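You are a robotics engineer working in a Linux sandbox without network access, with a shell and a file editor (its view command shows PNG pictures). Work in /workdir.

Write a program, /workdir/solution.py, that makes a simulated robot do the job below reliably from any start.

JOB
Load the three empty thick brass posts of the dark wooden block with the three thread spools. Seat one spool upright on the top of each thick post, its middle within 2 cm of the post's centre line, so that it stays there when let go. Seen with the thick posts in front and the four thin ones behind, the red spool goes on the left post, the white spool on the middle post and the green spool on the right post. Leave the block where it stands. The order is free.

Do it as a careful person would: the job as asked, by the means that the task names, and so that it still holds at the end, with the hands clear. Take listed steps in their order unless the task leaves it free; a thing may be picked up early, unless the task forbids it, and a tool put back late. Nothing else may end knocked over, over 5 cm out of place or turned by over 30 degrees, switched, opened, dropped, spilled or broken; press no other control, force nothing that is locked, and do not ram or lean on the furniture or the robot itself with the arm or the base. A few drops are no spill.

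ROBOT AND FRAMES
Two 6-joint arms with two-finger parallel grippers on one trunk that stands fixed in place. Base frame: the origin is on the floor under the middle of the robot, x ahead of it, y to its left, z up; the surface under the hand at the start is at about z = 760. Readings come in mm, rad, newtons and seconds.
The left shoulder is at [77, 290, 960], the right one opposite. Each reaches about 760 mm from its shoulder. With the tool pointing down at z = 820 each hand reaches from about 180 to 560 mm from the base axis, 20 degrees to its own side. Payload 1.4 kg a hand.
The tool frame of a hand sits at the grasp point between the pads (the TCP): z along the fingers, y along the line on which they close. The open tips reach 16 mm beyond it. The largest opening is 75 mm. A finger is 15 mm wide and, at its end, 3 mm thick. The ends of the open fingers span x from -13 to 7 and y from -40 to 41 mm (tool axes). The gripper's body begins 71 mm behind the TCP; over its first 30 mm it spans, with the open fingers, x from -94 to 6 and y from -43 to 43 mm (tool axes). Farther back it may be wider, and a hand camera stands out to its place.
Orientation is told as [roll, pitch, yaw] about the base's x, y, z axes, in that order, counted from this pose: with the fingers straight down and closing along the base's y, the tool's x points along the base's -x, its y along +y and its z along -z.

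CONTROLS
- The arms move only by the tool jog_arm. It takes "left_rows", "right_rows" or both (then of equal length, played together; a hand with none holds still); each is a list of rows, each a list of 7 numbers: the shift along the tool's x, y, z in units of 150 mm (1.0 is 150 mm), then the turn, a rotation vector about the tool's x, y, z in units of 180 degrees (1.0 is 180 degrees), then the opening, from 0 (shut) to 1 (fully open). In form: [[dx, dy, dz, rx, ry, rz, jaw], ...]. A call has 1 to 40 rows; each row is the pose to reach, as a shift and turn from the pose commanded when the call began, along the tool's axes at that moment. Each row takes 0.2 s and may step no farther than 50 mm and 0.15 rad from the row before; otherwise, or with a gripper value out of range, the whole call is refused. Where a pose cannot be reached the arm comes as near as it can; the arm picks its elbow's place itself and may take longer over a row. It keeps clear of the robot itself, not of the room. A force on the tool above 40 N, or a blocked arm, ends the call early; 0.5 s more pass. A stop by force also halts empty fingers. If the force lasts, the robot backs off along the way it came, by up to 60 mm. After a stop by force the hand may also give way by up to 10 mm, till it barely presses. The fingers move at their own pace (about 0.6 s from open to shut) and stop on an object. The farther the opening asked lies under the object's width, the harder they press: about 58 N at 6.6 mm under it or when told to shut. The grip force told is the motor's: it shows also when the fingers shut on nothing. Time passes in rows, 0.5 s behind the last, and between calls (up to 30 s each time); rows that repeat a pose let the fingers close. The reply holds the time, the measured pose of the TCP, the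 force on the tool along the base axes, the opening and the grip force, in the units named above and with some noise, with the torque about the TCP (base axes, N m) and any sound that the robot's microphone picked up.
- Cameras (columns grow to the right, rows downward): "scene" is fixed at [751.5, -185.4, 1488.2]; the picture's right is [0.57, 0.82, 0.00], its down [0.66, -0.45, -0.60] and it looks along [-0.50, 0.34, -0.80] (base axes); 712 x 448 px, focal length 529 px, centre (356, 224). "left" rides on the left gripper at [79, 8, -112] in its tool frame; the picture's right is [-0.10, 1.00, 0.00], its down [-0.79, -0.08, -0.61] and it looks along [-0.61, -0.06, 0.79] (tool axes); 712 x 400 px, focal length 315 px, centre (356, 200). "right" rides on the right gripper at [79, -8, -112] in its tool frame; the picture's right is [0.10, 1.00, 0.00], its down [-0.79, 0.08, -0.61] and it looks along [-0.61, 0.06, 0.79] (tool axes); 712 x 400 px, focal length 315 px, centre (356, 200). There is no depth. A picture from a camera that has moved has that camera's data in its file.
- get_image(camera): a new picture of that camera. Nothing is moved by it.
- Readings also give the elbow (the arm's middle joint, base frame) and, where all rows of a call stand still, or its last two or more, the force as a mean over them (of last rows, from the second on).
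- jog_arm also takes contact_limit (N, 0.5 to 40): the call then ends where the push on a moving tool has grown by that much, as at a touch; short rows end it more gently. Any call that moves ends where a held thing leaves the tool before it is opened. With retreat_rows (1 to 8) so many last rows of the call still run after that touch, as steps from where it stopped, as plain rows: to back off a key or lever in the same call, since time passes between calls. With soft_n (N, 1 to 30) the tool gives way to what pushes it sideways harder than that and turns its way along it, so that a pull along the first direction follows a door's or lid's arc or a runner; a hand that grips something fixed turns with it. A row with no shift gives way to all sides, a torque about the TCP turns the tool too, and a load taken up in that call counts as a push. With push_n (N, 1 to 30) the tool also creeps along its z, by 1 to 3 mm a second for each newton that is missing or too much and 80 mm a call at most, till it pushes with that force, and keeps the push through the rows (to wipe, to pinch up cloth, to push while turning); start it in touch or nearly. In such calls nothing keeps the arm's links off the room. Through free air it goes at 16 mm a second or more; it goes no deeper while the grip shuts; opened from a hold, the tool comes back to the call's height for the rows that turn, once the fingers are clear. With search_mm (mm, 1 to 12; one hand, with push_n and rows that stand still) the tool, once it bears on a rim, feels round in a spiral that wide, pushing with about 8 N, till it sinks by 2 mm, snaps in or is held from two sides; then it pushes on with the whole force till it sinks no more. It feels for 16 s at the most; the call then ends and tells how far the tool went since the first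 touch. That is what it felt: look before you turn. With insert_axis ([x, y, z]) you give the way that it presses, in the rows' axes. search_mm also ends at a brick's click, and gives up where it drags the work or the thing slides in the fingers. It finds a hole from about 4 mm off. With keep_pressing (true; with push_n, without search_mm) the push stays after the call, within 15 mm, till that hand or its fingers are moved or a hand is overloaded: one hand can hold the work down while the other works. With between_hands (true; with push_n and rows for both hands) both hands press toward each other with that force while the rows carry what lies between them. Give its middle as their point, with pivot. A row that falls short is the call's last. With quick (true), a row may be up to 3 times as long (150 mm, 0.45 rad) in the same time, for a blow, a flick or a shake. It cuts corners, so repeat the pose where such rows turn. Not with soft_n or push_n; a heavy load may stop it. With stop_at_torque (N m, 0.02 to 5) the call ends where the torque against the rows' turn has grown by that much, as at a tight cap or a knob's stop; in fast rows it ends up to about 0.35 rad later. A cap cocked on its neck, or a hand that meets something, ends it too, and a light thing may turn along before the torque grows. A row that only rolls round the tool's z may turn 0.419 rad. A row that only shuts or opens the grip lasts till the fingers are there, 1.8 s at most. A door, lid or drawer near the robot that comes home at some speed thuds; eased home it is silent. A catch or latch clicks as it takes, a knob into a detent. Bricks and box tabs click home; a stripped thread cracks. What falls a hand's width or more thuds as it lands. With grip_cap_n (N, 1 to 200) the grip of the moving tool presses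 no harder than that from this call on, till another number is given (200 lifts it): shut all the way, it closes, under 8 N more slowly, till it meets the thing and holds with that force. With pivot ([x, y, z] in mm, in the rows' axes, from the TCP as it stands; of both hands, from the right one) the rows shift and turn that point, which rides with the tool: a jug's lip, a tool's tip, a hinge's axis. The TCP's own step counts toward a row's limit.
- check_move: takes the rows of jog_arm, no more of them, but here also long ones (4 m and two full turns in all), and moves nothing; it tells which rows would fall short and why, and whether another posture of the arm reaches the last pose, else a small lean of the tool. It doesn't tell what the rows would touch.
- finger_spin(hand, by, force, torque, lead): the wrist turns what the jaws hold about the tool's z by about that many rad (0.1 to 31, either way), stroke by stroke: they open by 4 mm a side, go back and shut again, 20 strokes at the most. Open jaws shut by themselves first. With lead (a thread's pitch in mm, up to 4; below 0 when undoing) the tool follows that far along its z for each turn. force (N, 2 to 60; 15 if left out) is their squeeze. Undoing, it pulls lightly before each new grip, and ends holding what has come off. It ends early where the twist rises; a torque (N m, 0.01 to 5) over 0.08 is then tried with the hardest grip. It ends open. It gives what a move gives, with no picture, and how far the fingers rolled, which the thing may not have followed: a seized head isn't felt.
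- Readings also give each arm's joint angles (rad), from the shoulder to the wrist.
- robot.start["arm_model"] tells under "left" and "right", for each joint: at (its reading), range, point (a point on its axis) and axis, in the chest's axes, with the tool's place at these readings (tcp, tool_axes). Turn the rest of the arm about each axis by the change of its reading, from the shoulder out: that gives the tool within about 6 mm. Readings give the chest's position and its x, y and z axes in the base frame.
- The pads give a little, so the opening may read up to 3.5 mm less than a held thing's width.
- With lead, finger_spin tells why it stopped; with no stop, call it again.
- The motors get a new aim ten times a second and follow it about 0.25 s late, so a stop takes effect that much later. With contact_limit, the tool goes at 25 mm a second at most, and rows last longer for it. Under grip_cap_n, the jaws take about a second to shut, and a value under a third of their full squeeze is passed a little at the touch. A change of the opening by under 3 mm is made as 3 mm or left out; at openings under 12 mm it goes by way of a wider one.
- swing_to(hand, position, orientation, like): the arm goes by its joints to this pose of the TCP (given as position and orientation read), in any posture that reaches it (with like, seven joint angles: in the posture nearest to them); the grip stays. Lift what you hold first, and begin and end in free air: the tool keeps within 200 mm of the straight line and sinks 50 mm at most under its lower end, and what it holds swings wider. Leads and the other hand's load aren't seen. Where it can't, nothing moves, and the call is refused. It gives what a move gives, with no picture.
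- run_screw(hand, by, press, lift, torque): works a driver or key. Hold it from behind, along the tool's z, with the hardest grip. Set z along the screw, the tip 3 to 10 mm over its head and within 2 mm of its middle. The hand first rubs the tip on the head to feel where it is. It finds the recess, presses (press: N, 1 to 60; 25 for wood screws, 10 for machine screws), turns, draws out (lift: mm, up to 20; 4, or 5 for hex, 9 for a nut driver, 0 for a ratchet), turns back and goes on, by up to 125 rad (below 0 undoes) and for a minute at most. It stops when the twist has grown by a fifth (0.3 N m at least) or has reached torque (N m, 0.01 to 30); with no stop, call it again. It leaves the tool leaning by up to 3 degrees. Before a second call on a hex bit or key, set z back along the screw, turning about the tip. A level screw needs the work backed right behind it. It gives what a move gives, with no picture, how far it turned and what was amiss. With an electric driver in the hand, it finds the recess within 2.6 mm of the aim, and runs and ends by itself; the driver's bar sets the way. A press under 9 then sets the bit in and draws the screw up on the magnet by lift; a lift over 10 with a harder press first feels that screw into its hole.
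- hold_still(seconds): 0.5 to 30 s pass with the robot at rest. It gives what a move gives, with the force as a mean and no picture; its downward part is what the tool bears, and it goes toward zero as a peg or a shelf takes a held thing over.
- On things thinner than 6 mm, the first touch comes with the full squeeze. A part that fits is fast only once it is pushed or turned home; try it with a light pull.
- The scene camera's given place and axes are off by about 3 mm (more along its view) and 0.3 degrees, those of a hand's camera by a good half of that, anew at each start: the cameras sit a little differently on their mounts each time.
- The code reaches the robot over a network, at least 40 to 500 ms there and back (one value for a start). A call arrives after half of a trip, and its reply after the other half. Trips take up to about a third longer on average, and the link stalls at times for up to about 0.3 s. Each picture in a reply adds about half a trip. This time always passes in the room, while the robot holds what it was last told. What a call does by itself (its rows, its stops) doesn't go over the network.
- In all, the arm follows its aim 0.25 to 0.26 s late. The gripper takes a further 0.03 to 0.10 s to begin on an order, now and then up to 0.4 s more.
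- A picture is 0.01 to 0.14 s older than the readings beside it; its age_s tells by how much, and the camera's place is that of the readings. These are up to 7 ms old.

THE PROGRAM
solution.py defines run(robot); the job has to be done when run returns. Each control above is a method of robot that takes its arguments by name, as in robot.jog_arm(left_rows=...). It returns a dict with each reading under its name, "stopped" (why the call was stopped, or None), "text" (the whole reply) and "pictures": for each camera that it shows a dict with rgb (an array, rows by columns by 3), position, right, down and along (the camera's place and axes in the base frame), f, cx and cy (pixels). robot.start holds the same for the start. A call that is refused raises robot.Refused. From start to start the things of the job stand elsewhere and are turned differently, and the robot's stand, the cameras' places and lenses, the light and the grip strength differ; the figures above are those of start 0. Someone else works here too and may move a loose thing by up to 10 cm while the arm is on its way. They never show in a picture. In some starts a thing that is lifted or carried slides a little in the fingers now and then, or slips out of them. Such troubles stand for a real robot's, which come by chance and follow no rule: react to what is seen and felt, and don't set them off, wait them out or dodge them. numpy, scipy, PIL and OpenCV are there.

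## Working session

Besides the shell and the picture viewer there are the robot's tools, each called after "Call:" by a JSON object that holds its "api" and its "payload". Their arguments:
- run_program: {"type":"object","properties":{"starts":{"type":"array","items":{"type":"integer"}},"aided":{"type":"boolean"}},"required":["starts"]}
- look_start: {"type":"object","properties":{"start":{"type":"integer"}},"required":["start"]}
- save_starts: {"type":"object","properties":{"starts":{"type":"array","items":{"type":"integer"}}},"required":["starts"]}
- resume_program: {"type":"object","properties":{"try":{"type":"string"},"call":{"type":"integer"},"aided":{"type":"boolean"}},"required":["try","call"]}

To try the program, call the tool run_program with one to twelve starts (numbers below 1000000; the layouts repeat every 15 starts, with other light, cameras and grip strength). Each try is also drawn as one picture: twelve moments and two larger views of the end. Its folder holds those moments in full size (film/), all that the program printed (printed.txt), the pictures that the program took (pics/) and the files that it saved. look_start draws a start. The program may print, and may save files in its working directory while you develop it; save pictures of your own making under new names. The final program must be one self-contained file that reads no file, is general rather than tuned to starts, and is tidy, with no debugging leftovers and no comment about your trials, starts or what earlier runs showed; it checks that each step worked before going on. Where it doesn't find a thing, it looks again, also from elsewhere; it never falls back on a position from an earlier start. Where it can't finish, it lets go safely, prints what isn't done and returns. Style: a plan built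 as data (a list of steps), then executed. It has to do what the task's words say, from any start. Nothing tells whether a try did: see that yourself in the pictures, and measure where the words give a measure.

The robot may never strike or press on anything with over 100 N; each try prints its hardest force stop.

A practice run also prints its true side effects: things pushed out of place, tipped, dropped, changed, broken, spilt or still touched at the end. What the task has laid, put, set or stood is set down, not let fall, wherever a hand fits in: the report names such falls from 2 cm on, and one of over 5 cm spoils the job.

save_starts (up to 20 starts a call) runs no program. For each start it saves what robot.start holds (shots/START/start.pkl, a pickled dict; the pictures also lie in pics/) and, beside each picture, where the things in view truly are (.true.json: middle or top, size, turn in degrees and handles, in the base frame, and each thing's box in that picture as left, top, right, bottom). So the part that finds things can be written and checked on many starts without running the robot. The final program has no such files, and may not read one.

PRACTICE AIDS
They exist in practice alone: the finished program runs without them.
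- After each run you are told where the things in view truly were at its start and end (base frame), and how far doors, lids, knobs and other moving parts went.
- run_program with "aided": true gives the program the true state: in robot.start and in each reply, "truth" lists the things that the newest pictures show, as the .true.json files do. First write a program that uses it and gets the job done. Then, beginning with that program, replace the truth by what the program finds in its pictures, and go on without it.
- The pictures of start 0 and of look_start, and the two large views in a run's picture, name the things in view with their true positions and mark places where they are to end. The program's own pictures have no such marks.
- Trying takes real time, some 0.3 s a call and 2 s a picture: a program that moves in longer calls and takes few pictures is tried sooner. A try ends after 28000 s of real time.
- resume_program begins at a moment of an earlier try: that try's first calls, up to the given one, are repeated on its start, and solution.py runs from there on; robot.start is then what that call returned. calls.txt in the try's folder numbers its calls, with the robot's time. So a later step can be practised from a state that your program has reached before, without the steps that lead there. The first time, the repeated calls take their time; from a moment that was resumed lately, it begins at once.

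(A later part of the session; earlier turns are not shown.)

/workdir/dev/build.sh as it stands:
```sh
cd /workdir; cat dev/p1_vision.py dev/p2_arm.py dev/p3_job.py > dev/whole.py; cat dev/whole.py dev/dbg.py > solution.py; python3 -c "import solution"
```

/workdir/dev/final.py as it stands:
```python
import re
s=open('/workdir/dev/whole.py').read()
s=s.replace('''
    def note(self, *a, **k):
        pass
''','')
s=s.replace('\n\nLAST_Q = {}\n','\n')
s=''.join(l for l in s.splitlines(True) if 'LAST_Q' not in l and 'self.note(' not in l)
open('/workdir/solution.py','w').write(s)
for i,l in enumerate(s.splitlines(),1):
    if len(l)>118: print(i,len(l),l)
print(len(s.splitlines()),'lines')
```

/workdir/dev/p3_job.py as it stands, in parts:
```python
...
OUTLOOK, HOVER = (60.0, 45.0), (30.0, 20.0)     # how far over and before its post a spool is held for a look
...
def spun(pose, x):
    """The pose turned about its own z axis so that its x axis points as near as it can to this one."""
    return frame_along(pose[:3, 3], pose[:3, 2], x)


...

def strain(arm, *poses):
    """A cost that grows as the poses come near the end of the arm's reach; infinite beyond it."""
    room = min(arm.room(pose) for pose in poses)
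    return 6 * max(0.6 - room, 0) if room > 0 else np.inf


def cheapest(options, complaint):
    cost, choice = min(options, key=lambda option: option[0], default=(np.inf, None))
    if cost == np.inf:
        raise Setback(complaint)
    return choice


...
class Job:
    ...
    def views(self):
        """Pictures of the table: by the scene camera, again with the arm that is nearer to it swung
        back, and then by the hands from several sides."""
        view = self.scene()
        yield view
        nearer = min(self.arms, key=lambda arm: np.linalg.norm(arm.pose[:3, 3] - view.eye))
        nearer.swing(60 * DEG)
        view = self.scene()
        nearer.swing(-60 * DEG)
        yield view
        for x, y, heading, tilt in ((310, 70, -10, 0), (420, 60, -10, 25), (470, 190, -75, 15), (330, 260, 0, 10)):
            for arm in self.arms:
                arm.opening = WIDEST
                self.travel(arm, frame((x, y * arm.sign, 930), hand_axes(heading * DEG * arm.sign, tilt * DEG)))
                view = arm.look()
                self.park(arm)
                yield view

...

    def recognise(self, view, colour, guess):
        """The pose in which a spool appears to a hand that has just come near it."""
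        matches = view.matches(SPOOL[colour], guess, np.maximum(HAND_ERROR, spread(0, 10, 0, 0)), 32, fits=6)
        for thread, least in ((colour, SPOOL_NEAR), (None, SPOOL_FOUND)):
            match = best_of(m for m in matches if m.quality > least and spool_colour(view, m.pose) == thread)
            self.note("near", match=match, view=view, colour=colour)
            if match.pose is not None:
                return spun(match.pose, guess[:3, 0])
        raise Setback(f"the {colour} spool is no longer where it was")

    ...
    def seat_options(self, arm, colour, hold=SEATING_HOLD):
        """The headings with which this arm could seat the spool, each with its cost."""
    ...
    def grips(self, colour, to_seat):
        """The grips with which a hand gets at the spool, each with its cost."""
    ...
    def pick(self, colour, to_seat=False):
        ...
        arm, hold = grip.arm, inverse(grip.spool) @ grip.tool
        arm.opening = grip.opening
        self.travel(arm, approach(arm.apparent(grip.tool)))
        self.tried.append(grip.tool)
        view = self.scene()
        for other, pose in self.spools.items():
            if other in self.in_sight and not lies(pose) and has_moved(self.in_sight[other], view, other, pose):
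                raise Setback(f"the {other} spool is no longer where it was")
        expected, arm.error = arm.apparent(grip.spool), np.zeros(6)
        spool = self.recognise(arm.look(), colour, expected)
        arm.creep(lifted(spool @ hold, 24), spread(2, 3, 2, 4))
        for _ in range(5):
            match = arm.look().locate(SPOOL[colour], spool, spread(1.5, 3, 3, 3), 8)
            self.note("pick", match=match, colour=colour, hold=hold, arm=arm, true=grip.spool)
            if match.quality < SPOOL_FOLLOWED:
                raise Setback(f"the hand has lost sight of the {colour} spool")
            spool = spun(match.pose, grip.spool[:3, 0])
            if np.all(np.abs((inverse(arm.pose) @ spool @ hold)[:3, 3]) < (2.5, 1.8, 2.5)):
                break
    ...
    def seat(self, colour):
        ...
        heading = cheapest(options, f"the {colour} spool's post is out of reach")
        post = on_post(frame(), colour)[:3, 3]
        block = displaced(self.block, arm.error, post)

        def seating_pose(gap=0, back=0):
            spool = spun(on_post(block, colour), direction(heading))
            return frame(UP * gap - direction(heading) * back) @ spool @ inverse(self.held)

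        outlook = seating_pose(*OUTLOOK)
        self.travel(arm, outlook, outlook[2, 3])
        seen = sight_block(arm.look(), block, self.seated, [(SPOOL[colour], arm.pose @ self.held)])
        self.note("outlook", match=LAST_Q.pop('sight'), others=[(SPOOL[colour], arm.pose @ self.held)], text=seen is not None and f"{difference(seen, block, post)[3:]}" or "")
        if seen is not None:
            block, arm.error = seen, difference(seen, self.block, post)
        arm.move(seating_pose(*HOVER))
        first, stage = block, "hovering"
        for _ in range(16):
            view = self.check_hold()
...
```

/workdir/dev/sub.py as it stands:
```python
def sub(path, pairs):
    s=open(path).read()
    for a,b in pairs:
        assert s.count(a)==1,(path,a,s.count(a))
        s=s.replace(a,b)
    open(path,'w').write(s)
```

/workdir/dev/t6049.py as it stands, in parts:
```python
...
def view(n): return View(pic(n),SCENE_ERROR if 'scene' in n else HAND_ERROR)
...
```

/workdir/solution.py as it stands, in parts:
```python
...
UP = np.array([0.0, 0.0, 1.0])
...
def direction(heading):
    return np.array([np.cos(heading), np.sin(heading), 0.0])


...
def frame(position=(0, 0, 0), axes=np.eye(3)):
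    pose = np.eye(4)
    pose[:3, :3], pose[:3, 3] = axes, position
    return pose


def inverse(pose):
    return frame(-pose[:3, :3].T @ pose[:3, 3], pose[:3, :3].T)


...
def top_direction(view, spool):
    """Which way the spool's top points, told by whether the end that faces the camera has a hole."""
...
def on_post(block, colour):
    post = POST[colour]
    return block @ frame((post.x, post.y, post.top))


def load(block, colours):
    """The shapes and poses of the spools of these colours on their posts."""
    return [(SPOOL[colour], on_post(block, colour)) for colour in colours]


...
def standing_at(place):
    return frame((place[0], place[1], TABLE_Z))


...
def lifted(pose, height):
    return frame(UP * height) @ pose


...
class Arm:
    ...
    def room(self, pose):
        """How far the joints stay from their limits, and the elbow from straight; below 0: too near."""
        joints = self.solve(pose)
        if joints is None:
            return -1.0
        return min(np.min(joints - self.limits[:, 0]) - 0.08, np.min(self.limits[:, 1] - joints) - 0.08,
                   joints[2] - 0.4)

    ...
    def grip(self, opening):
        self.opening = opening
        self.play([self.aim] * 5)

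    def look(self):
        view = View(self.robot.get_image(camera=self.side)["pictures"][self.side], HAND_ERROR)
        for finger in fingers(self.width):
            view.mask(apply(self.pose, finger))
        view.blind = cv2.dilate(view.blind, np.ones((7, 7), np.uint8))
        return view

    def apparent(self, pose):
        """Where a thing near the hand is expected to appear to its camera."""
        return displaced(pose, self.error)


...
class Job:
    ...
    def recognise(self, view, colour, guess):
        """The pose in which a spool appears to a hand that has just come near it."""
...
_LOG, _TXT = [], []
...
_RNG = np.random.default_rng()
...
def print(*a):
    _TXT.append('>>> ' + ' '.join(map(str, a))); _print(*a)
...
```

Call:
{"api": "resume_program", "payload": {"try": "023_start6049", "call": 30, "aided": true}}

```text
start 6049: the program ran to its end; ended at 187 s after 104 calls; force stops 0; side effects: none; picture: runs/025_start6049/film.png
truly, at the start (base frame, mm): thread spool middle [363.0, 82.0, 781.0], turned -103.0 degrees; stick pin stand middle [452.0, -38.0, 780.0], turned -90.0 degrees; thread spool middle [350.0, 8.0, 781.0], turned 105.0 degrees; thread spool middle [353.0, -142.0, 781.0], turned -96.0 degrees; glass bead middle [462.0, -183.0, 768.0], turned -90.0 degrees; glass bead middle [464.0, -170.0, 770.0], turned 11.0 degrees; glass bead middle [463.0, -152.0, 768.0], turned -90.0 degrees; glass bead middle [477.0, -202.0, 770.0], turned -55.0 degrees; glass bead middle [473.0, -160.0, 770.0], turned 69.0 degrees; bead dish middle [475.0, -175.0, 770.0], turned -90.0 degrees; glass bead middle [481.0, -189.0, 768.0], turned -90.0 degrees; glass bead middle [484.0, -167.0, 768.0], turned -90.0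 degrees; glass bead middle [481.0, -148.0, 768.0], turned -90.0 degrees; glass bead middle [494.0, -189.0, 770.0], turned 38.0 degrees; glass bead middle [497.0, -166.0, 770.0], turned -82.0 degrees; glass bead middle [492.0, -154.0, 768.0], turned -90.0 degrees
truly, at the end (base frame, mm): thread spool middle [441.0, 4.0, 817.0], turned -95.0 degrees; stick pin stand middle [452.0, -38.0, 780.0], turned -90.0 degrees; thread spool middle [441.0, -38.0, 817.0], turned -170.0 degrees; thread spool middle [441.0, -80.0, 817.0], turned -93.0 degrees; spray bottle trigger middle [382.0, 508.0, 985.0], turned to -0.0 degrees (shut 0.0, open 20.0); sponge middle [350.0, 400.0, 776.0]; rubber stamp middle [445.0, 171.0, 774.0], turned -87.0 degrees; glass bead middle [462.0, -183.0, 768.0], turned -90.0 degrees; tassel chain middle [461.0, -397.0, 764.0], turned to 0.0 degrees (shut 0.0, open 75.0); tassel chain middle [457.0, -406.0, 764.0], turned to 0.0 degrees (shut 0.0, open 75.0); glass bead middle [477.0, -202.0, 770.0], turned -55.0 degrees; card blank middle [488.0, -295.0, 760.0], turned -88.0 degrees; glass bead middle [464.0, -170.0, 770.0], turned 11.0 degrees; tassel chain middle [459.0, -415.0, 764.0], turned to 0.0 degrees (shut 0.0, open 75.0); tassel chain middle [455.0, -426.0, 764.0], turned to 0.0 degrees (shut 0.0, open 75.0); spray bottle middle [400.0, 540.0, 895.0], turned 60.0 degrees
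truly, parts that move: tassel chain turns from 0 (shut) to 75 (open) degrees: 0 at the start, 0 to 0 on the way, 0 at the end; tassel chain turns from 0 (shut) to 75 (open) degrees: 0 at the start, 0 to 0 on the way, 0 at the end; tassel chain turns from 0 (shut) to 75 (open) degrees: 0 at the start, 0 to 0 on the way, 0 at the end; tassel chain turns from 0 (shut) to 75 (open) degrees: 0 at the start, 0 to 0 on the way, 0 at the end; tassel chain turns from 0 (shut) to 75 (open) degrees: 0 at the start, 0 to 0 on the way, 0 at the end; tassel chain turns from 0 (shut) to 75 (open) degrees: 0 at the start, 0 to 0 on the way, 0 at the end; tassel chain turns from 0 (shut) to 75 (open) degrees: 0 at the start, 0 to 0 on the way, 0 at the end; tassel pack lid turns from 0 (shut) to 168 (open) degrees: -0 at the start, -0 to -0 on the way, -0 at the end
All three spools are seated.
```

```bash
cd /workdir; grep -v -E "aligning|hold|down foot" runs/025_start6049/notes.txt | cut -c1-190 | head -40
```

```text
  2 t 51.3 survey bl[0.58, 0.43] sg0.19 sr0.17 sw0.19 gr0.6 re0.92 wh0.99 [] red[360.  75. 781.] white[ 349. -119.  781.] block [448.5 -46.3 760.1]
  5 t 66.4 survey sg0.18 gr0.6 [] red[360.  75. 781.] white[ 349. -119.  781.] block [448.5 -46.3 760.1]
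  8 t 73.8 align q0.78
  8 t 73.8 survey sg0.0 gr0.95 [] red[360.  75. 781.] white[ 349. -119.  781.] green[ 350. -152.  778.] block [448.5 -46.3 760.1]
 11 t 81.5 near q0.83 white=white [0.96, 0.92, 0.93]
 13 t 84.5 pick q0.71 white left miss [-1.6 -2.8 23.8] err [ 5.7 19.2 -6.1]
 16 t 86.9 pick q0.65 white left miss [-0.9 -1.  -2.5] err [ 7.1 17.8 -4.9]
 21 t 94.2 outlook q0.73 [-4.1  3.3 -7. ]
 23 t 96.2 seat q0.67 hovering foot [-24.7  16.6  27.1] lean [ 0.7 -0.2] TRUE[-24.6  17.3  27.4]t2
 34 t106.5 released
 36 t108.3 after mo(0.77, np.float64(0.1)) [] red[360.  75. 781.] green[ 350. -152.  778.] block [448.5 -46.3 760.1] TRUE[ 0.4  0.3 -0.6]t0
 38 t112.2 survey sw0.92 la0.5 sg0.21 sr0.28 gr0.92 re0.82 ['w'] green[ 348. -152.  781.] red[359.  75. 781.] block [448.6 -46.  760.1]
 41 t117.8 near q0.82 red=red [0.74, 0.16, 0.14]
 44 t121.8 pick q0.78 red left miss [-0.2 -4.6 22.6] err [-1.2 11.8 -7.7]
 47 t124.1 pick q0.84 red left miss [ 0.  -2.7 -2.3] err [ 1.2 12.9 -6.8]
 51 t127.2 pick q0.82 red left miss [-0.8 -0.3 -1. ] err [ 1.2 12.5 -6.4]
 56 t133.0 outlook q0.65 [-5.2  1.4 -3.6]
 58 t134.8 seat q0.63 hovering foot [-15.1  18.4  30. ] lean [0.2 0. ] TRUE[-14.6  19.3  29.4]t0
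 70 t145.6 released
 72 t147.4 after mo(0.8, np.float64(0.1)) ['w'] green[ 348. -152.  781.] block [448.6 -46.  760.1] TRUE[ 0.4  0.3 -0.6]t0
 74 t151.3 survey sr0.85 la0.4 sg0.21 sw0.9 gr0.92 ['r', 'w'] green[ 348. -152.  781.] block [448.9 -45.9 760.1]
 77 t156.5 near q0.92 green=green [0.18, 0.24, 0.1]
 81 t161.7 pick q0.86 green right miss [ 0.7 -2.  24.3] err [ 6.1 18.6  4.5]
 84 t164.0 pick q0.73 green right miss [ 1.6 -1.4 -1. ] err [ 5.2 18.3  4.8]
 89 t169.9 outlook q0.62 [ 2.3 -1.3  1. ]
 91 t172.2 seat q0.60 hovering foot [  1.1 -17.6  34.6] lean [-0.7 -0.3] TRUE[  0.4 -17.7  34.4]t1
100 t180.6 released
102 t182.7 after mo(0.91, np.float64(0.1)) ['r', 'w']  block [448.9 -45.9 760.1] TRUE[ 0.4  0.3 -0.6]t0
104 t186.8 survey sg0.81 la0.41 sr0.85 sw0.89 ['g', 'r', 'w']  block [449.  -45.8 760.1]
>>> All three spools are seated.
cpu 30.3
```

```bash
cd /workdir; sh dev/build.sh; echo 'has_moved = lambda *a: False' >> solution.py; cat > /tmp/t.py <<'EOF'
import sys; sys.path.insert(0,'dev')
from t6049 import *
j=Job.__new__(Job)
for n in ('076_right','115_right','049_right','065_right','045_left'):
    for c,p in (('white',(349,-119)),('green',(349,-151))):
        try: print(n,c,j.recognise(view(n),c,standing_at(p))[:3,3])
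        except Setback as e: print(n,c,e)
EOF
python3 /tmp/t.py
```

```text
076_right white [355.2 -98.6 762. ]
076_right green [ 355.4 -129.5  756.9]
115_right white [353.9 -99.8 762.6]
115_right green [ 354.  -128.9  756.7]
049_right white [351.5 -96.  759.4]
049_right green [ 351.8 -128.2  754.7]
065_right white [358.8 -99.6 761.9]
065_right green [ 358.1 -128.4  758.1]
045_left white [344.  -94.9 750.9]
045_left green [ 344.7 -128.7  747. ]
```

Call:
{"api": "run_program", "payload": {"starts": [6049], "aided": true}}

```text
start 6049: the program ran to its end; ended at 150 s after 113 calls; force stops 0; side effects: none; picture: runs/026_start6049/film.png
truly, at the start (base frame, mm): thread spool middle [363.0, 82.0, 781.0], turned -103.0 degrees; stick pin stand middle [452.0, -38.0, 780.0], turned -90.0 degrees; thread spool middle [350.0, 8.0, 781.0], turned 105.0 degrees; thread spool middle [353.0, -142.0, 781.0], turned -96.0 degrees; glass bead middle [462.0, -183.0, 768.0], turned -90.0 degrees; glass bead middle [464.0, -170.0, 770.0], turned 11.0 degrees; glass bead middle [463.0, -152.0, 768.0], turned -90.0 degrees; glass bead middle [477.0, -202.0, 770.0], turned -55.0 degrees; glass bead middle [473.0, -160.0, 770.0], turned 69.0 degrees; bead dish middle [475.0, -175.0, 770.0], turned -90.0 degrees; glass bead middle [481.0, -189.0, 768.0], turned -90.0 degrees; glass bead middle [484.0, -167.0, 768.0], turned -90.0 degrees; glass bead middle [481.0, -148.0, 768.0], turned -90.0 degrees; glass bead middle [494.0, -189.0, 770.0], turned 38.0 degrees; glass bead middle [497.0, -166.0, 770.0], turned -82.0 degrees; glass bead middle [492.0, -154.0, 768.0], turned -90.0 degrees
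truly, at the end (base frame, mm): thread spool middle [441.0, 4.0, 817.0], turned -116.0 degrees; stick pin stand middle [452.0, -38.0, 780.0], turned -90.0 degrees; thread spool middle [440.0, -37.0, 817.0], turned 141.0 degrees; thread spool middle [440.0, -81.0, 817.0], turned -81.0 degrees; spray bottle trigger middle [382.0, 508.0, 985.0], turned to -0.0 degrees (shut 0.0, open 20.0); sponge middle [350.0, 400.0, 776.0]; rubber stamp middle [445.0, 171.0, 774.0], turned -87.0 degrees; glass bead middle [462.0, -183.0, 768.0], turned -90.0 degrees; tassel chain middle [461.0, -397.0, 764.0], turned to 0.0 degrees (shut 0.0, open 75.0); tassel chain middle [457.0, -406.0, 764.0], turned to 0.0 degrees (shut 0.0, open 75.0); glass bead middle [477.0, -202.0, 770.0], turned -55.0 degrees; card blank middle [488.0, -295.0, 760.0], turned -88.0 degrees; glass bead middle [464.0, -170.0, 770.0], turned 11.0 degrees; tassel chain middle [459.0, -415.0, 764.0], turned to 0.0 degrees (shut 0.0, open 75.0); spray bottle middle [400.0, 540.0, 895.0], turned 60.0 degrees; tassel chain middle [455.0, -426.0, 764.0], turned to 0.0 degrees (shut 0.0, open 75.0)
truly, parts that move: tassel chain turns from 0 (shut) to 75 (open) degrees: 0 at the start, 0 to 0 on the way, 0 at the end; tassel chain turns from 0 (shut) to 75 (open) degrees: 0 at the start, 0 to 0 on the way, 0 at the end; tassel chain turns from 0 (shut) to 75 (open) degrees: 0 at the start, 0 to 0 on the way, 0 at the end; tassel chain turns from 0 (shut) to 75 (open) degrees: 0 at the start, 0 to 0 on the way, 0 at the end; spray bottle trigger turns from 0 (shut) to 20 (open) degrees: -0 at the start, -0 to -0 on the way, -0 at the end; tassel chain turns from 0 (shut) to 75 (open) degrees: 0 at the start, 0 to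 0 on the way, 0 at the end
Setback: the white spool is no longer where it was.
All three spools are seated.
```

```bash
cd /workdir; grep -E "near|survey|outlook|>>>" runs/026_start6049/notes.txt | cut -c1-170 | head -8; grep -E "near|survey|>>>| pick" runs/024_start6049/notes.txt | cut -c1-170 | head -5; sh dev/build.sh; cat >> solution.py <<'EOF'
_seat2 = Job.seat
def _eseat(self, colour):
    d = direction(_RNG.uniform(0, 7)) * 45
    self.holder.error[3:] += d; _TXT.append(f'INJECT {d}')
    _seat2(self, colour)
Job.seat = _eseat
EOF
```

```text
  3 t  4.4 survey bl[0.58, 0.44] sw0.2 sg0.19 sr0.16 wh0.84 gr1.03 re0.93 [] white[346.   0. 781.] green[ 349. -151.  781.] red[359.  75. 781.] block [448.6 -46.2 760.1]
  6 t 16.1 near q0.00
  6 t 16.1 near q0.00
>>> Setback: the white spool is no longer where it was.
  8 t 20.1 survey la0.6 sw0.2 sg0.2 sr0.19 wh0.75 gr1.03 re0.92 [] white[316.  76. 781.] green[ 349. -151.  781.] red[359.  75. 781.] block [448.6 -46.2 760.1]
 11 t 29.8 near q0.90 white=white [0.93, 0.89, 0.89]
 25 t 44.7 outlook q0.69 [ 3.9  5.9 -5. ]
 40 t 61.5 survey sw0.92 la0.5 sg0.25 sr0.28 gr0.93 re0.82 ['w'] green[ 349. -151.  781.] red[360.  75. 781.] block [448.7 -46.1 760.1]
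  3 t  4.5 survey bl[0.58, 0.44] sg0.19 sr0.17 sw0.19 gr1.03 re0.92 wh0.84 [] green[ 349. -151.  781.] red[359.  75. 781.] white[346.   0. 781.] block [448.5 -46.3 760.1]
  6 t 16.9 near q0.84 white=white [0.59, 0.45, 0.39]
 10 t 21.6 pick q0.80 white right miss [ 3.2  2.1 24. ] err [ 1.6 21.   7.7]
 15 t 26.1 pick q0.62 white right miss [ 1.7  1.4 -0.6] err [ 1.3 19.9  7.9]
 37 t 49.1 survey sw0.92 la0.49 sg0.2 sr0.27 gr0.93 re0.82 ['w'] green[ 349. -151.  781.] red[360.  75. 781.] block [448.6 -46.  760.1]
```

Call:
{"api": "run_program", "payload": {"starts": [6049,5,12], "aided": true}}

```text
start 6049: the program ran to its end; ended at 137 s after 111 calls; force stops 0; side effects: none; picture: runs/027_start6049/film.png
truly, at the start (base frame, mm): thread spool middle [363.0, 82.0, 781.0], turned -103.0 degrees; stick pin stand middle [452.0, -38.0, 780.0], turned -90.0 degrees; thread spool middle [350.0, 8.0, 781.0], turned 105.0 degrees; thread spool middle [353.0, -142.0, 781.0], turned -96.0 degrees; glass bead middle [462.0, -183.0, 768.0], turned -90.0 degrees; glass bead middle [464.0, -170.0, 770.0], turned 11.0 degrees; glass bead middle [463.0, -152.0, 768.0], turned -90.0 degrees; glass bead middle [477.0, -202.0, 770.0], turned -55.0 degrees; glass bead middle [473.0, -160.0, 770.0], turned 69.0 degrees; bead dish middle [475.0, -175.0, 770.0], turned -90.0 degrees; glass bead middle [481.0, -189.0, 768.0], turned -90.0 degrees; glass bead middle [484.0, -167.0, 768.0], turned -90.0 degrees; glass bead middle [481.0, -148.0, 768.0], turned -90.0 degrees; glass bead middle [494.0, -189.0, 770.0], turned 38.0 degrees; glass bead middle [497.0, -166.0, 770.0], turned -82.0 degrees; glass bead middle [492.0, -154.0, 768.0], turned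 -90.0 degrees
truly, at the end (base frame, mm): thread spool middle [441.0, 4.0, 817.0], turned -114.0 degrees; stick pin stand middle [452.0, -38.0, 780.0], turned -90.0 degrees; thread spool middle [442.0, -37.0, 817.0], turned 93.0 degrees; thread spool middle [440.0, -81.0, 817.0], turned -105.0 degrees; spray bottle trigger middle [382.0, 508.0, 985.0], turned to -0.0 degrees (shut 0.0, open 20.0); sponge middle [350.0, 400.0, 776.0]; rubber stamp middle [445.0, 171.0, 774.0], turned -87.0 degrees; glass bead middle [462.0, -183.0, 768.0], turned -90.0 degrees; tassel chain middle [461.0, -397.0, 764.0], turned to 0.0 degrees (shut 0.0, open 75.0); glass bead middle [477.0, -202.0, 770.0], turned -55.0 degrees; tassel chain middle [457.0, -406.0, 764.0], turned to 0.0 degrees (shut 0.0, open 75.0); glass bead middle [464.0, -170.0, 770.0], turned 11.0 degrees; card blank middle [488.0, -295.0, 760.0], turned -88.0 degrees; spray bottle middle [400.0, 540.0, 895.0], turned 60.0 degrees; tassel chain middle [459.0, -415.0, 764.0], turned to 0.0 degrees (shut 0.0, open 75.0); tassel chain middle [455.0, -426.0, 764.0], turned to 0.0 degrees (shut 0.0, open 75.0)
truly, parts that move: tassel chain turns from 0 (shut) to 75 (open) degrees: 0 at the start, 0 to 0 on the way, 0 at the end; tassel chain turns from 0 (shut) to 75 (open) degrees: 0 at the start, 0 to 0 on the way, 0 at the end; tassel chain turns from 0 (shut) to 75 (open) degrees: 0 at the start, 0 to 0 on the way, 0 at the end; tassel chain turns from 0 (shut) to 75 (open) degrees: 0 at the start, 0 to 0 on the way, 0 at the end; tassel chain turns from 0 (shut) to 75 (open) degrees: 0 at the start, 0 to 0 on the way, 0 at the end; tassel pack lid turns from 0 (shut) to 168 (open) degrees: -0 at the start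, -0 to -0 on the way, -0 at the end; spray bottle trigger turns from 0 (shut) to 20 (open) degrees: -0 at the start, -0 to -0 on the way, -0 at the end
Setback: the red spool is no longer where it was.
All three spools are seated.

start 5: the program ran to its end; ended at 167 s after 102 calls; force stops 0; side effects: none; picture: runs/027_start5/film.png
truly, at the start (base frame, mm): thread spool middle [408.0, 62.0, 781.0], turned -145.0 degrees; stick pin stand middle [502.0, -88.0, 780.0], turned -90.0 degrees; thread spool middle [386.0, -68.0, 781.0], turned 134.0 degrees; thread spool middle [392.0, -175.0, 781.0], turned -71.0 degrees; spray bottle trigger middle [432.0, 458.0, 985.0], turned to -0.0 degrees (shut 0.0, open 20.0); spray bottle middle [450.0, 490.0, 895.0], turned 60.0 degrees; sponge middle [400.0, 350.0, 776.0]; glass bead middle [513.0, -202.0, 768.0], turned -90.0 degrees; glass bead middle [514.0, -220.0, 770.0], turned 11.0 degrees; glass bead middle [512.0, -233.0, 768.0], turned -90.0 degrees; glass bead middle [523.0, -210.0, 770.0], turned 69.0 degrees; glass bead middle [531.0, -198.0, 768.0], turned -90.0 degrees; bead dish middle [525.0, -225.0, 770.0], turned -90.0 degrees; glass bead middle [534.0, -217.0, 768.0], turned -90.0 degrees; glass bead middle [527.0, -252.0, 770.0], turned -55.0 degrees; glass bead middle [531.0, -239.0, 768.0], turned -90.0 degrees
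truly, at the end (base frame, mm): thread spool middle [492.0, -46.0, 817.0], turned -155.0 degrees; stick pin stand middle [502.0, -88.0, 780.0], turned -90.0 degrees; thread spool middle [491.0, -88.0, 817.0], turned -176.0 degrees; thread spool middle [492.0, -130.0, 817.0], turned -66.0 degrees; spray bottle trigger middle [432.0, 458.0, 985.0], turned to -0.0 degrees (shut 0.0, open 20.0); sponge middle [400.0, 350.0, 776.0]; spray bottle middle [450.0, 490.0, 895.0], turned 60.0 degrees; glass bead middle [512.0, -233.0, 768.0], turned -90.0 degrees; glass bead middle [514.0, -220.0, 770.0], turned 11.0 degrees; glass bead middle [513.0, -202.0, 768.0], turned -90.0 degrees; glass bead middle [527.0, -252.0, 770.0], turned -55.0 degrees; glass bead middle [523.0, -210.0, 770.0], turned 69.0 degrees; bead dish middle [525.0, -225.0, 770.0], turned -90.0 degrees; glass bead middle [531.0, -239.0, 768.0], turned -90.0 degrees; rubber stamp middle [495.0, 121.0, 774.0], turned -87.0 degrees; glass bead middle [534.0, -217.0, 768.0], turned -90.0 degrees
truly, parts that move: spray bottle trigger turns from 0 (shut) to 20 (open) degrees: -0 at the start, -0 to -0 on the way, -0 at the end
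Setback: the white spool is no longer where it was.
All three spools are seated.

start 12: the program ran to its end; ended at 232 s after 151 calls; force stops 0; side effects: none; picture: runs/027_start12/film.png
truly, at the start (base frame, mm): thread spool middle [386.0, -2.0, 781.0], turned 176.0 degrees; stick pin stand middle [502.0, -88.0, 780.0], turned -90.0 degrees; thread spool middle [407.0, -83.0, 781.0], turned 23.0 degrees; thread spool middle [393.0, -152.0, 781.0], turned -118.0 degrees; rubber stamp middle [495.0, 121.0, 774.0], turned -87.0 degrees; rubber stamp middle [499.0, 73.0, 774.0], turned -98.0 degrees; rubber stamp middle [495.0, 25.0, 774.0], turned -84.0 degrees; glass bead middle [513.0, -202.0, 768.0], turned -90.0 degrees; glass bead middle [514.0, -220.0, 770.0], turned 11.0 degrees; sponge middle [400.0, 350.0, 776.0]; glass bead middle [512.0, -233.0, 768.0], turned -90.0 degrees; glass bead middle [523.0, -210.0, 770.0], turned 69.0 degrees; glass bead middle [531.0, -198.0, 768.0], turned -90.0 degrees; bead dish middle [525.0, -225.0, 770.0], turned -90.0 degrees; glass bead middle [534.0, -217.0, 768.0], turned -90.0 degrees; glass bead middle [527.0, -252.0, 770.0], turned -55.0 degrees
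truly, at the end (base frame, mm): thread spool middle [491.0, -46.0, 817.0], turned 175.0 degrees; stick pin stand middle [502.0, -88.0, 780.0], turned -90.0 degrees; thread spool middle [491.0, -88.0, 817.0], turned 61.0 degrees; thread spool middle [491.0, -130.0, 817.0], turned -125.0 degrees; spray bottle trigger middle [432.0, 458.0, 985.0], turned to -0.0 degrees (shut 0.0, open 20.0); sponge middle [400.0, 350.0, 776.0]; spray bottle middle [450.0, 490.0, 895.0], turned 60.0 degrees; glass bead middle [512.0, -233.0, 768.0], turned -90.0 degrees; glass bead middle [514.0, -220.0, 770.0], turned 11.0 degrees; glass bead middle [513.0, -202.0, 768.0], turned -90.0 degrees; glass bead middle [527.0, -252.0, 770.0], turned -55.0 degrees; glass bead middle [523.0, -210.0, 770.0], turned 69.0 degrees; bead dish middle [525.0, -225.0, 770.0], turned -90.0 degrees; glass bead middle [531.0, -239.0, 768.0], turned -90.0 degrees; rubber stamp middle [495.0, 121.0, 774.0], turned -87.0 degrees; glass bead middle [534.0, -217.0, 768.0], turned -90.0 degrees
truly, parts that move: spray bottle trigger turns from 0 (shut) to 20 (open) degrees: -0 at the start, -0 to -0 on the way, -0 at the end
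Setback: the white spool is no longer where it was.
Setback: the block is no longer where it was.
Setback: the red spool is no longer where it was.
Setback: the red spool is no longer where it was.
Setback: the red spool is no longer where it was.
Setback: the red spool is no longer where it was.
All three spools are seated.
```

```bash
cd /workdir; for s in 6049 5; do grep -E "INJECT|outlook|hovering|>>>" runs/027_start$s/notes.txt | cut -c1-150; done; echo; grep -v -E "aligning|hold|down foot|released" runs/027_start12/notes.txt | cut -c1-200
```

```text
INJECT [28.5 34.8  0. ]
 17 t 29.2 outlook q0.68 [-25.5 -35.6  -1.3]
 19 t 31.2 seat q0.70 hovering foot [-15.5  -7.4  33.2] lean [ 0.  -0.3] TRUE[-15.6  -7.7  33.4]t1
>>> Setback: the red spool is no longer where it was.
INJECT [ -5.4 -44.7   0. ]
 55 t 75.6 outlook q0.59 [ 4.1 51.8 -2.1]
 57 t 77.6 seat q0.65 hovering foot [-9.2 21.8 32.2] lean [-0.5 -0.1] TRUE[-9.6 22.3 32.4]t0
INJECT [ 35.9 -27.2   0. ]
 89 t114.2 outlook q0.61 [-33.8  25.4   1.4]
 91 t116.4 seat q0.64 hovering foot [ -3.3 -19.8  36.1] lean [-0.1  0.1] TRUE[ -3.6 -19.7  35.4]t1
>>> All three spools are seated.
>>> Setback: the white spool is no longer where it was.
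INJECT [-24.2  38.    0. ]
 21 t 45.6 outlook q0.67 [ 29.3 -36.7   0.7]
 23 t 48.5 seat q0.78 hovering foot [-13.   11.9  32.5] lean [-0.3  0.3] TRUE[-11.6  11.3  32.4]t1
INJECT [-17.7 -41.4   0. ]
 52 t 92.7 outlook q0.73 [15.2 41.3  1.3]
 54 t 95.3 seat q0.72 hovering foot [-8.6 16.5 31.8] lean [ 0.2 -0.4] TRUE[-8.6 17.3 31.4]t1
INJECT [ 36.9 -25.8   0. ]
 87 t143.9 outlook q0.58 [-37.9  23.   -2.7]
 89 t146.9 seat q0.59 hovering foot [ -4.2 -23.8  26.8] lean [0.5 0.2] TRUE[ -4.6 -22.7  25.4]t1
>>> All three spools are seated.

  3 t  4.4 survey bl[0.7] sw0.07 sr0.09 sg0.11 wh0.89 re0.84 gr0.88 [] white[402. -81. 782.] red[381.   0. 781.] green[ 388. -151.  781.] block [498.2 -87.2 760.1]
>>> Setback: the white spool is no longer where it was.
  7 t 19.0 survey mo(0.2, np.float64(32.1)) la0.68 sw0.07 sr0.09 sg0.25 wh0.91 re0.84 gr0.87 [] white[ 442. -119.  782.] red[381.   0. 781.] green[ 388. -151.  781.] block [498.4 -87.2 760.2]
 10 t 26.8 near q0.82 white=white [0.63, 0.57, 0.54]
 13 t 31.1 pick q0.78 white right miss [ 0.3 -0.5 23.2] err [ 3.8 -2.2 -3.2]
 18 t 36.2 pick q0.76 white right miss [ 0.9 -1.4  0.6] err [ 4.  -0.1 -3. ]
INJECT [28.3 35.   0. ]
 23 t 43.0 outlook q0.70 [-31.9 -38.1  -0.4]
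 25 t 45.0 seat q0.65 hovering foot [-24.4 -12.2  26.3] lean [0.7 0.6] TRUE[-23.6 -11.7  26.4]t2
 37 t 58.6 after mo(0.86, np.float64(0.1)) [] red[381.   0. 781.] green[ 388. -151.  781.] block [498.4 -87.2 760.2] TRUE[ 0.4  0.3 -0.6]t0
 39 t 62.3 survey sw0.9 la0.64 sr0.09 sg0.11 re0.84 gr0.88 ['w'] red[381.   0. 781.] green[ 388. -151.  781.] block [498.4 -87.2 760.3]
 42 t 67.9 near q0.72 red=red [0.85, 0.19, 0.16]
 45 t 72.6 pick q0.68 red left miss [ 5.4  2.1 25.5] err [  0.3 -18.6  11.4]
 50 t 77.7 pick q0.68 red left miss [ 0.6  0.9 -1.7] err [ -0.8 -17.3  11.8]
INJECT [-32.1  31.5   0. ]
 55 t 83.9 outlook q0.44 
>>> Setback: the block is no longer where it was.
 64 t 95.4 put [354.  -32.  781.5] [0. 0. 1.]
 68 t103.2 survey mo(0.88, np.float64(0.0)) la0.65 sw0.9 sr0.09 sg0.11 re0.81 gr0.87 ['w'] red[323.   5. 782.] green[ 388. -151.  781.] block [498.5 -87.3 760.4]
 70 t107.8 near q0.00
 70 t107.8 near q0.00
>>> Setback: the red spool is no longer where it was.
 72 t111.5 survey la0.64 sw0.9 sr0.09 sg0.11 re0.81 gr0.88 ['w'] red[323.   5. 782.] green[ 388. -151.  781.] block [498.5 -87.3 760.5]
 74 t116.4 near q0.00
 74 t116.4 near q0.00
>>> Setback: the red spool is no longer where it was.
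 76 t120.9 survey la0.64 sw0.9 sr0.09 sg0.11 re0.81 gr0.88 ['w'] red[323.   5. 782.] green[ 388. -151.  781.] block [498.5 -87.3 760.6]
 78 t125.2 near q0.00
 78 t125.2 near q0.00
>>> Setback: the red spool is no longer where it was.
 80 t128.7 survey la0.65 sw0.9 sr0.09 sg0.11 re0.81 gr0.87 ['w'] red[323.   5. 782.] green[ 388. -151.  781.] block [498.6 -87.3 760.7]
 82 t133.5 near q0.87 red=red [0.42, 0.12, 0.08]
 82 t133.5 inspect 0.11 [0. 0. 1.]
 84 t137.6 survey ho0.11 la0.65 sw0.9 sr0.09 sg0.11 re0.81 gr0.88 ['w'] red[323.   5. 782.] green[ 388. -151.  781.] block [498.6 -87.3 760.8]
 87 t143.9 near q0.00
 87 t143.9 near q0.00
>>> Setback: the red spool is no longer where it was.
 89 t149.2 survey mo(0.88, np.float64(0.1)) la0.65 sw0.9 sr0.09 sg0.11 re0.81 gr0.87 ['w'] red[323.   5. 782.] green[ 388. -151.  781.] block [498.6 -87.3 760.8]
 92 t155.7 near q0.74 red=red [0.82, 0.18, 0.15]
 94 t159.3 pick q0.69 red left miss [ 2.5  1.7 24.8] err [ -2.7 -23.7  12.6]
 97 t162.3 pick q0.67 red left miss [ 2.2 -0.1 -0.5] err [ -3.2 -22.5  12.7]
INJECT [ -6.2 -44.6   0. ]
102 t169.3 outlook q0.59 [ 9.5 50.5 -1.7]
104 t171.6 seat q0.55 hovering foot [-1.9 15.7 34.2] lean [0.6 0.4] TRUE[-1.6 16.3 34.4]t1
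115 t184.1 after mo(0.88, np.float64(0.1)) ['w'] green[ 388. -151.  781.] block [498.6 -87.3 760.8] TRUE[ 0.4  0.3 -0.6]t0
117 t189.0 survey sr0.85 la0.6 sw0.91 sg0.11 gr0.88 ['r', 'w'] green[ 388. -151.  781.] block [498.9 -87.5 760.9]
120 t194.3 near q0.84 green=green [0.18, 0.2, 0.07]
123 t198.7 pick q0.82 green right miss [ 1.2  1.9 22.9] err [ 1.2 -1.2 -4. ]
127 t202.6 pick q0.74 green right miss [ 1.1  1.5 -1.5] err [ 2.3 -1.9 -3.3]
INJECT [-7.8 44.3  0. ]
132 t209.0 outlook q0.64 [  2.8 -45.   -1.5]
134 t211.4 seat q0.66 hovering foot [-12.2 -18.9  30.5] lean [0.6 0.4] TRUE[-12.6 -18.7  29.4]t1
149 t228.2 after mo(0.86, np.float64(0.0)) ['r', 'w']  block [498.9 -87.5 760.9] TRUE[ 0.4  0.3 -0.6]t0
151 t231.9 survey sg0.86 la0.49 sw0.9 sr0.85 ['r', 'w', 'g']  block [499.4 -87.7 760.9]
>>> All three spools are seated.
cpu 38.1
```

```bash
cd /workdir; python3 - <<'EOF'
import sys; sys.path.insert(0,'dev')
from sub import sub
sub('dev/p3_job.py',[
('''    def recognise(self, view, colour, guess):
        """The pose in which a spool appears to a hand that has just come near it."""
''','''    def recognise(self, arm, colour, spool):
        """A picture by a hand that has just come near a spool, and the pose in which that appears there.
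        What was known of the hand's error serves for this one look, in case it is wrong."""
        view, guess, arm.error = arm.look(), arm.apparent(spool), np.zeros(6)
'''),
('''                return spun(match.pose, guess[:3, 0])
        raise''','''                return view, spun(match.pose, guess[:3, 0])
        raise'''),
('''        view = arm.look()
        self.tops[colour] = top_direction(view, self.recognise(view, colour, arm.apparent(spool)))
''','''        self.tops[colour] = top_direction(*self.recognise(arm, colour, spool))
'''),
('''        expected, arm.error = arm.apparent(grip.spool), np.zeros(6)
        spool = self.recognise(arm.look(), colour, expected)
''','''        _, spool = self.recognise(arm, colour, grip.spool)
'''),
('''        outlook = seating_pose(*OUTLOOK)
''','''        # The first look is from above the seated spools, where a wrong guess does no harm.
        outlook = seating_pose(*OUTLOOK)
'''),
])
EOF
sh dev/build.sh; python3 dev/final.py; cp solution.py dev/final_v3.py; python3 -m pyflakes solution.py 2>&1 | head; grep -n -E "LAST_Q|note|open\(|truth|pickle" solution.py; diff dev/final_v2.py solution.py | grep '^[<>]' | cut -c1-130
```

```text
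1315 lines
python3.13: No module named pyflakes
< NEAR = 280.0    # from farther off, the fine edges run together
> NEAR = 310.0    # from farther off, the fine edges run together
> class LoadedBlock:
>     """The block together with the spools of these colours on their posts."""
>     pivot = Block.pivot
> 
>     def __init__(self, colours):
>         self.feet = {colour: on_post(frame(), colour)[:3, 3] for colour in colours}
>         self.solids = Block.solids + [(x, y, radius, z + bottom, z + top) for x, y, z in self.feet.values()
>                                       for _, _, radius, bottom, top in Spool.solids]
> 
>     def edges(self, eye):
>         spools = [SPOOL[colour].edges(eye - foot) + np.pad(foot, (0, 9)) for colour, foot in self.feet.items()]
>         return np.vstack([Block.edges(eye)] + spools)
> 
> 
<     def locate(self, shape, guess, freedom, distance, others=(), starts=None, fits=3):
<         """The best match near the guess, searched for from the starts (or at three depths)."""
>     def matches(self, shape, guess, freedom, distance, others=(), starts=None, fits=3):
>         """The matches near the guess, searched for from the starts (or at three depths)."""
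<         return best_of(self.fit(shape, m.pose, guess, freedom, others) for m in rough)
>         return [self.fit(shape, m.pose, guess, freedom, others) for m in rough]
> 
>     def locate(self, *search, **options):
>         return best_of(self.matches(*search, **options))
> 
>     def align(self, seen, known):
>         """Correct the camera's pose, so that a thing seen at one pose appears at its known one."""
>         correction = known @ inverse(seen)
>         self.eye, self.axes = apply(correction, self.eye), self.axes @ correction[:3, :3].T
> def sight_block(view, guess, seated, others=()):
>     """Where a hand's picture clearly shows the block, up to about 6 cm from the guess; otherwise None."""
>     steps, freedom = np.arange(-48, 49, 24), np.maximum(HAND_ERROR, spread(0, 0, 25, 0))
>     starts = [frame((x, y, 0)) @ guess for x in steps for y in steps]
>     match = view.locate(LoadedBlock(seated), guess, freedom, 16, others, starts, 10)
>     return match.pose if match.quality > BLOCK_FOUND else None
> 
> 
< def has_moved(view, colour, spool):
<     """Whether a standing spool shows beside its place, or the bare table where its top should be."""
> def has_moved(before, view, colour, spool):
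>     """Whether a standing spool shows beside its place, or has bared the table since the earlier view."""
<     pixels = view.project(rim(apply(spool, MIDDLE) + MIDDLE, 7.0, ANY_CHANGE, 12)[:, :3])
<     return view.shows(pixels).all() and woodiness(view.sample(pixels[None])).mean() > 0.6
>     core = np.vstack([rim(UP * z, 8.0, ANY_CHANGE, 12)[:, :3] for z in np.linspace(4, SPOOL_HEIGHT, 6)])
>     pixels = view.project(apply(spool, core))[None]
>     return np.mean(woodiness(view.sample(pixels)) - woodiness(before.sample(pixels)) > 0.5) > 0.15
< HOVER_GAP, HOVER_BACK = 30.0, 20.0
> OUTLOOK, HOVER = (60.0, 45.0), (30.0, 20.0)     # how far over and before its post a spool is held for a look
<         self.in_sight = set()   # the spools that the scene camera has found
>         self.in_sight = {}      # the scene camera's view in which each spool was found
<         block, spools, seated = None, {}, set()
>         block, spools, seated, self.in_sight = None, {}, set(), {}
>             elif view.error is HAND_ERROR:
>                 seen = sight_block(view, block, seated)
>                 if seen is not None:
>                     view.align(seen, block)
<                 self.in_sight = set(spools)
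>                 self.in_sight = {**dict.fromkeys(spools, view), **self.in_sight}
<     def recognise(self, view, colour, guess):
<         """The pose in which a spool appears to a hand that has just come near it."""
<         match = view.locate(SPOOL[colour], guess, np.maximum(HAND_ERROR, spread(0, 10, 0, 0)), 32)
<         if match.quality > SPOOL_NEAR:
<             seen = spool_colour(view, match.pose)
<             if seen == colour or (seen is None and match.quality > SPOOL_FOUND):
<                 return spun(match.pose, guess[:3, 0])
>     def recognise(self, arm, colour, spool):
>         """A picture by a hand that has just come near a spool, and the pose in which that appears there.
>         What was known of the hand's error serves for this one look, in case it is wrong."""
>         view, guess, arm.error = arm.look(), arm.apparent(spool), np.zeros(6)
>         matches = view.matches(SPOOL[colour], guess, np.maximum(HAND_ERROR, spread(0, 10, 0, 0)), 32, fits=6)
>         for thread, least in ((colour, SPOOL_NEAR), (None, SPOOL_FOUND)):
>             match = best_of(m for m in matches if m.quality > least and spool_colour(view, m.pose) == thread)
>             if match.pose is not None:
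>                 return view, spun(match.pose, guess[:3, 0])
<                     cost = strain(arm, tool) + abs(aside) / 2 - 10 * facing + self.repeats(tool)
>                     cost = strain(arm, tool) + abs(aside) / 2 - 10 * facing + 5 * self.repeats(tool)
<         view = arm.look()
<         self.tops[colour] = top_direction(view, self.recognise(view, colour, arm.apparent(spool)))
>         self.tops[colour] = top_direction(*self.recognise(arm, colour, spool))
<                 yield max(11 - clear, 0) + 2 * abs(aside) + strain(arm, tool, lifted(tool, HOVER_GAP + 10)), heading
>                 yield max(11 - clear, 0) + 2 * abs(aside) + strain(arm, tool, lifted(tool, 40)), heading
<             if other in self.in_sight and not lies(pose) and has_moved(view, other, pose):
>             if other in self.in_sight and not lies(pose) and has_moved(self.in_sight[other], view, other, pose):
<         expected, arm.error = arm.apparent(grip.spool), np.zeros(6)
<         spool = self.recognise(arm.look(), colour, expected)
>         _, spool = self.recognise(arm, colour, grip.spool)
<         block = displaced(self.block, arm.error, apply(inverse(self.block), on_post(self.block, colour)[:3, 3]))
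>         post = on_post(frame(), colour)[:3, 3]
>         block = displaced(self.block, arm.error, post)
<         def seating_pose():
<             return spun(on_post(block, colour), direction(heading)) @ inverse(self.held)
< 
<         hover = frame(UP * HOVER_GAP - direction(heading) * HOVER_BACK) @ seating_pose()
<         self.travel(arm, hover, hover[2, 3])
>         def seating_pose(gap=0, back=0):
>             spool = spun(on_post(block, colour), direction(heading))
>             return frame(UP * gap - direction(heading) * back) @ spool @ inverse(self.held)
> 
>         # The first look is from above the seated spools, where a wrong guess does no harm.
>         outlook = seating_pose(*OUTLOOK)
>         self.travel(arm, outlook, outlook[2, 3])
>         seen = sight_block(arm.look(), block, self.seated, [(SPOOL[colour], arm.pose @ self.held)])
>         if seen is not None:
>             block, arm.error = seen, difference(seen, self.block, post)
>         arm.move(seating_pose(*HOVER))
```

```bash
cd /workdir; python3 - <<'EOF'
import sys; sys.path.insert(0,'dev')
from sub import sub
sub('dev/p3_job.py',[
('''def strain(arm, *poses):
''','''def short_of(pose, heading, gap=0, back=0):
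    return frame(UP * gap - direction(heading) * back) @ pose


def strain(arm, *poses):
'''),
('''                yield max(11 - clear, 0) + 2 * abs(aside) + strain(arm, tool, lifted(tool, 40)), heading
''','''                reach = strain(arm, tool, short_of(tool, heading, *HOVER), short_of(tool, heading, *OUTLOOK))
                yield max(11 - clear, 0) + 2 * abs(aside) + reach, heading
'''),
('''        def seating_pose(gap=0, back=0):
            spool = spun(on_post(block, colour), direction(heading))
            return frame(UP * gap - direction(heading) * back) @ spool @ inverse(self.held)
''','''        def seating_pose(*short):
            return short_of(spun(on_post(block, colour), direction(heading)), heading, *short) @ inverse(self.held)
'''),
])
EOF
sh dev/build.sh; python3 dev/final.py; cat > dev/t_plan.py <<'EOF'
import sys,pickle,json,importlib.util,types,numpy as np
def mod(p):
    s=importlib.util.spec_from_file_location('m',p); m=importlib.util.module_from_spec(s); s.loader.exec_module(m); return m
old,new=mod('dev/final_v2.py'),mod('solution.py')
for s in map(int,sys.argv[1:]):
    st=pickle.load(open(f'shots/{s}/start.pkl','rb'));T=json.load(open(f'shots/{s}/pics/000_scene.true.json'))['things']
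    tb=[x for x in T if 'stand' in x['name']][0];ts=sorted([x['centre'] for x in T if 'spool' in x['name']],key=lambda c:-c[1])
    if len(ts)<3: print(s,'hidden'); continue
    o=f"{s:2d} {tb['centre'][:2]}"
    for m in (old,new):
        j=m.Job(types.SimpleNamespace(start=st)); j.block=m.standing_at(tb['centre']); j.spools={c:m.standing_at(p) for c,p in zip(m.POST,ts)}; j.clutter=np.zeros((265,420))
        o+=' |'
        for c in ('white','red','green'):
            g=m.cheapest(j.grips(c,True),''); h=m.cheapest(j.seat_options(g.arm,c),''); t=m.spun(m.on_post(j.block,c),m.direction(h))@m.SEATING_HOLD
            o+=f" {g.arm.side[0]}{np.degrees(h):.0f}/{g.arm.room(t):.2f}/{g.arm.room(new.short_of(t,h,*new.OUTLOOK)):.2f}"
            j.spools[c]=m.on_post(j.block,c); j.seated.add(c)
    print(o)
EOF
python3 dev/t_plan.py 0 1 2 3 4 5 6 7 > /tmp/a.txt & python3 dev/t_plan.py 8 9 10 11 12 13 14 > /tmp/b.txt; wait; cat /tmp/a.txt /tmp/b.txt
```

```text
1319 lines
 0 [533.0, 17.0] | l-31/1.02/1.06 l-73/0.90/0.74 r71/0.87/0.78 | l-31/1.02/1.06 l-73/0.90/0.74 r71/0.87/0.78
 1 [502.0, -38.0] | r31/1.24/1.13 l-69/1.02/0.88 r72/1.00/0.82 | r31/1.24/1.13 l-69/1.02/0.88 r72/1.00/0.82
 2 [502.0, 12.0] | r36/1.09/1.08 l-70/1.03/0.87 r72/1.00/0.84 | r36/1.09/1.08 l-70/1.03/0.87 r72/1.00/0.84
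 3 [452.0, -38.0] | r34/1.09/0.98 l-73/1.08/0.95 r70/1.03/0.94 | r34/1.09/0.98 l-73/1.08/0.95 r70/1.03/0.94
 4 [452.0, -38.0] | r35/1.09/0.98 l-73/1.08/0.95 r70/1.03/0.94 | r35/1.09/0.98 l-73/1.08/0.95 r70/1.03/0.94
 5 [502.0, -88.0] | r26/1.18/1.06 l-69/0.84/0.87 r72/0.96/0.77 | r26/1.18/1.06 l-69/0.84/0.87 r72/0.96/0.77
 6 [452.0, -88.0] | l-46/1.01/1.06 l-72/1.09/0.96 r69/0.99/0.90 | l-46/1.01/1.06 l-72/1.09/0.96 r69/0.99/0.90
 7 [452.0, 12.0] | r39/1.25/1.12 l-73/1.04/0.93 r70/1.08/0.97 | r39/1.25/1.12 l-73/1.04/0.93 r70/1.08/0.97
 8 [502.0, -38.0] | l-38/0.98/1.05 l-69/1.02/0.88 r72/1.00/0.82 | l-38/0.98/1.05 l-69/1.02/0.88 r72/1.00/0.82
 9 [502.0, -88.0] | l-42/0.73/0.96 l-69/0.84/0.87 r72/0.96/0.77 | l-42/0.73/0.96 l-69/0.84/0.87 r72/0.96/0.77
10 [502.0, -88.0] | l-42/0.73/0.96 l-69/0.84/0.87 r72/0.96/0.77 | l-42/0.73/0.96 l-69/0.84/0.87 r72/0.96/0.77
11 [552.0, 12.0] | l-31/0.89/1.02 l-72/0.79/0.69 r69/0.75/0.74 | l-31/0.89/1.02 l-72/0.79/0.69 r69/0.75/0.74
12 [502.0, -88.0] | l-42/0.73/0.96 l-69/0.84/0.87 r72/0.96/0.77 | l-42/0.73/0.96 l-69/0.84/0.87 r72/0.96/0.77
13 [552.0, 12.0] | r33/0.79/0.99 l-72/0.79/0.69 r69/0.75/0.74 | r33/0.79/0.99 l-72/0.79/0.69 r69/0.75/0.74
14 [552.0, -38.0] | r29/0.98/1.05 l-72/0.63/0.70 r70/0.87/0.72 | r29/0.98/1.05 l-72/0.63/0.70 r70/0.87/0.72
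```

```bash
cd /workdir; cp solution.py dev/final_v3.py; grep -c -E "LAST_Q|\.note|truth|pickle" solution.py; python3 -c "print([(s,s%15) for s in (45000,51001,57002,63003,69004,75005,81006,87007,93008,99009,105010,111011,117012,123013,129014)])"
```

```text
0
[(45000, 0), (51001, 1), (57002, 2), (63003, 3), (69004, 4), (75005, 5), (81006, 6), (87007, 7), (93008, 8), (99009, 9), (105010, 10), (111011, 11), (117012, 12), (123013, 13), (129014, 14)]
```

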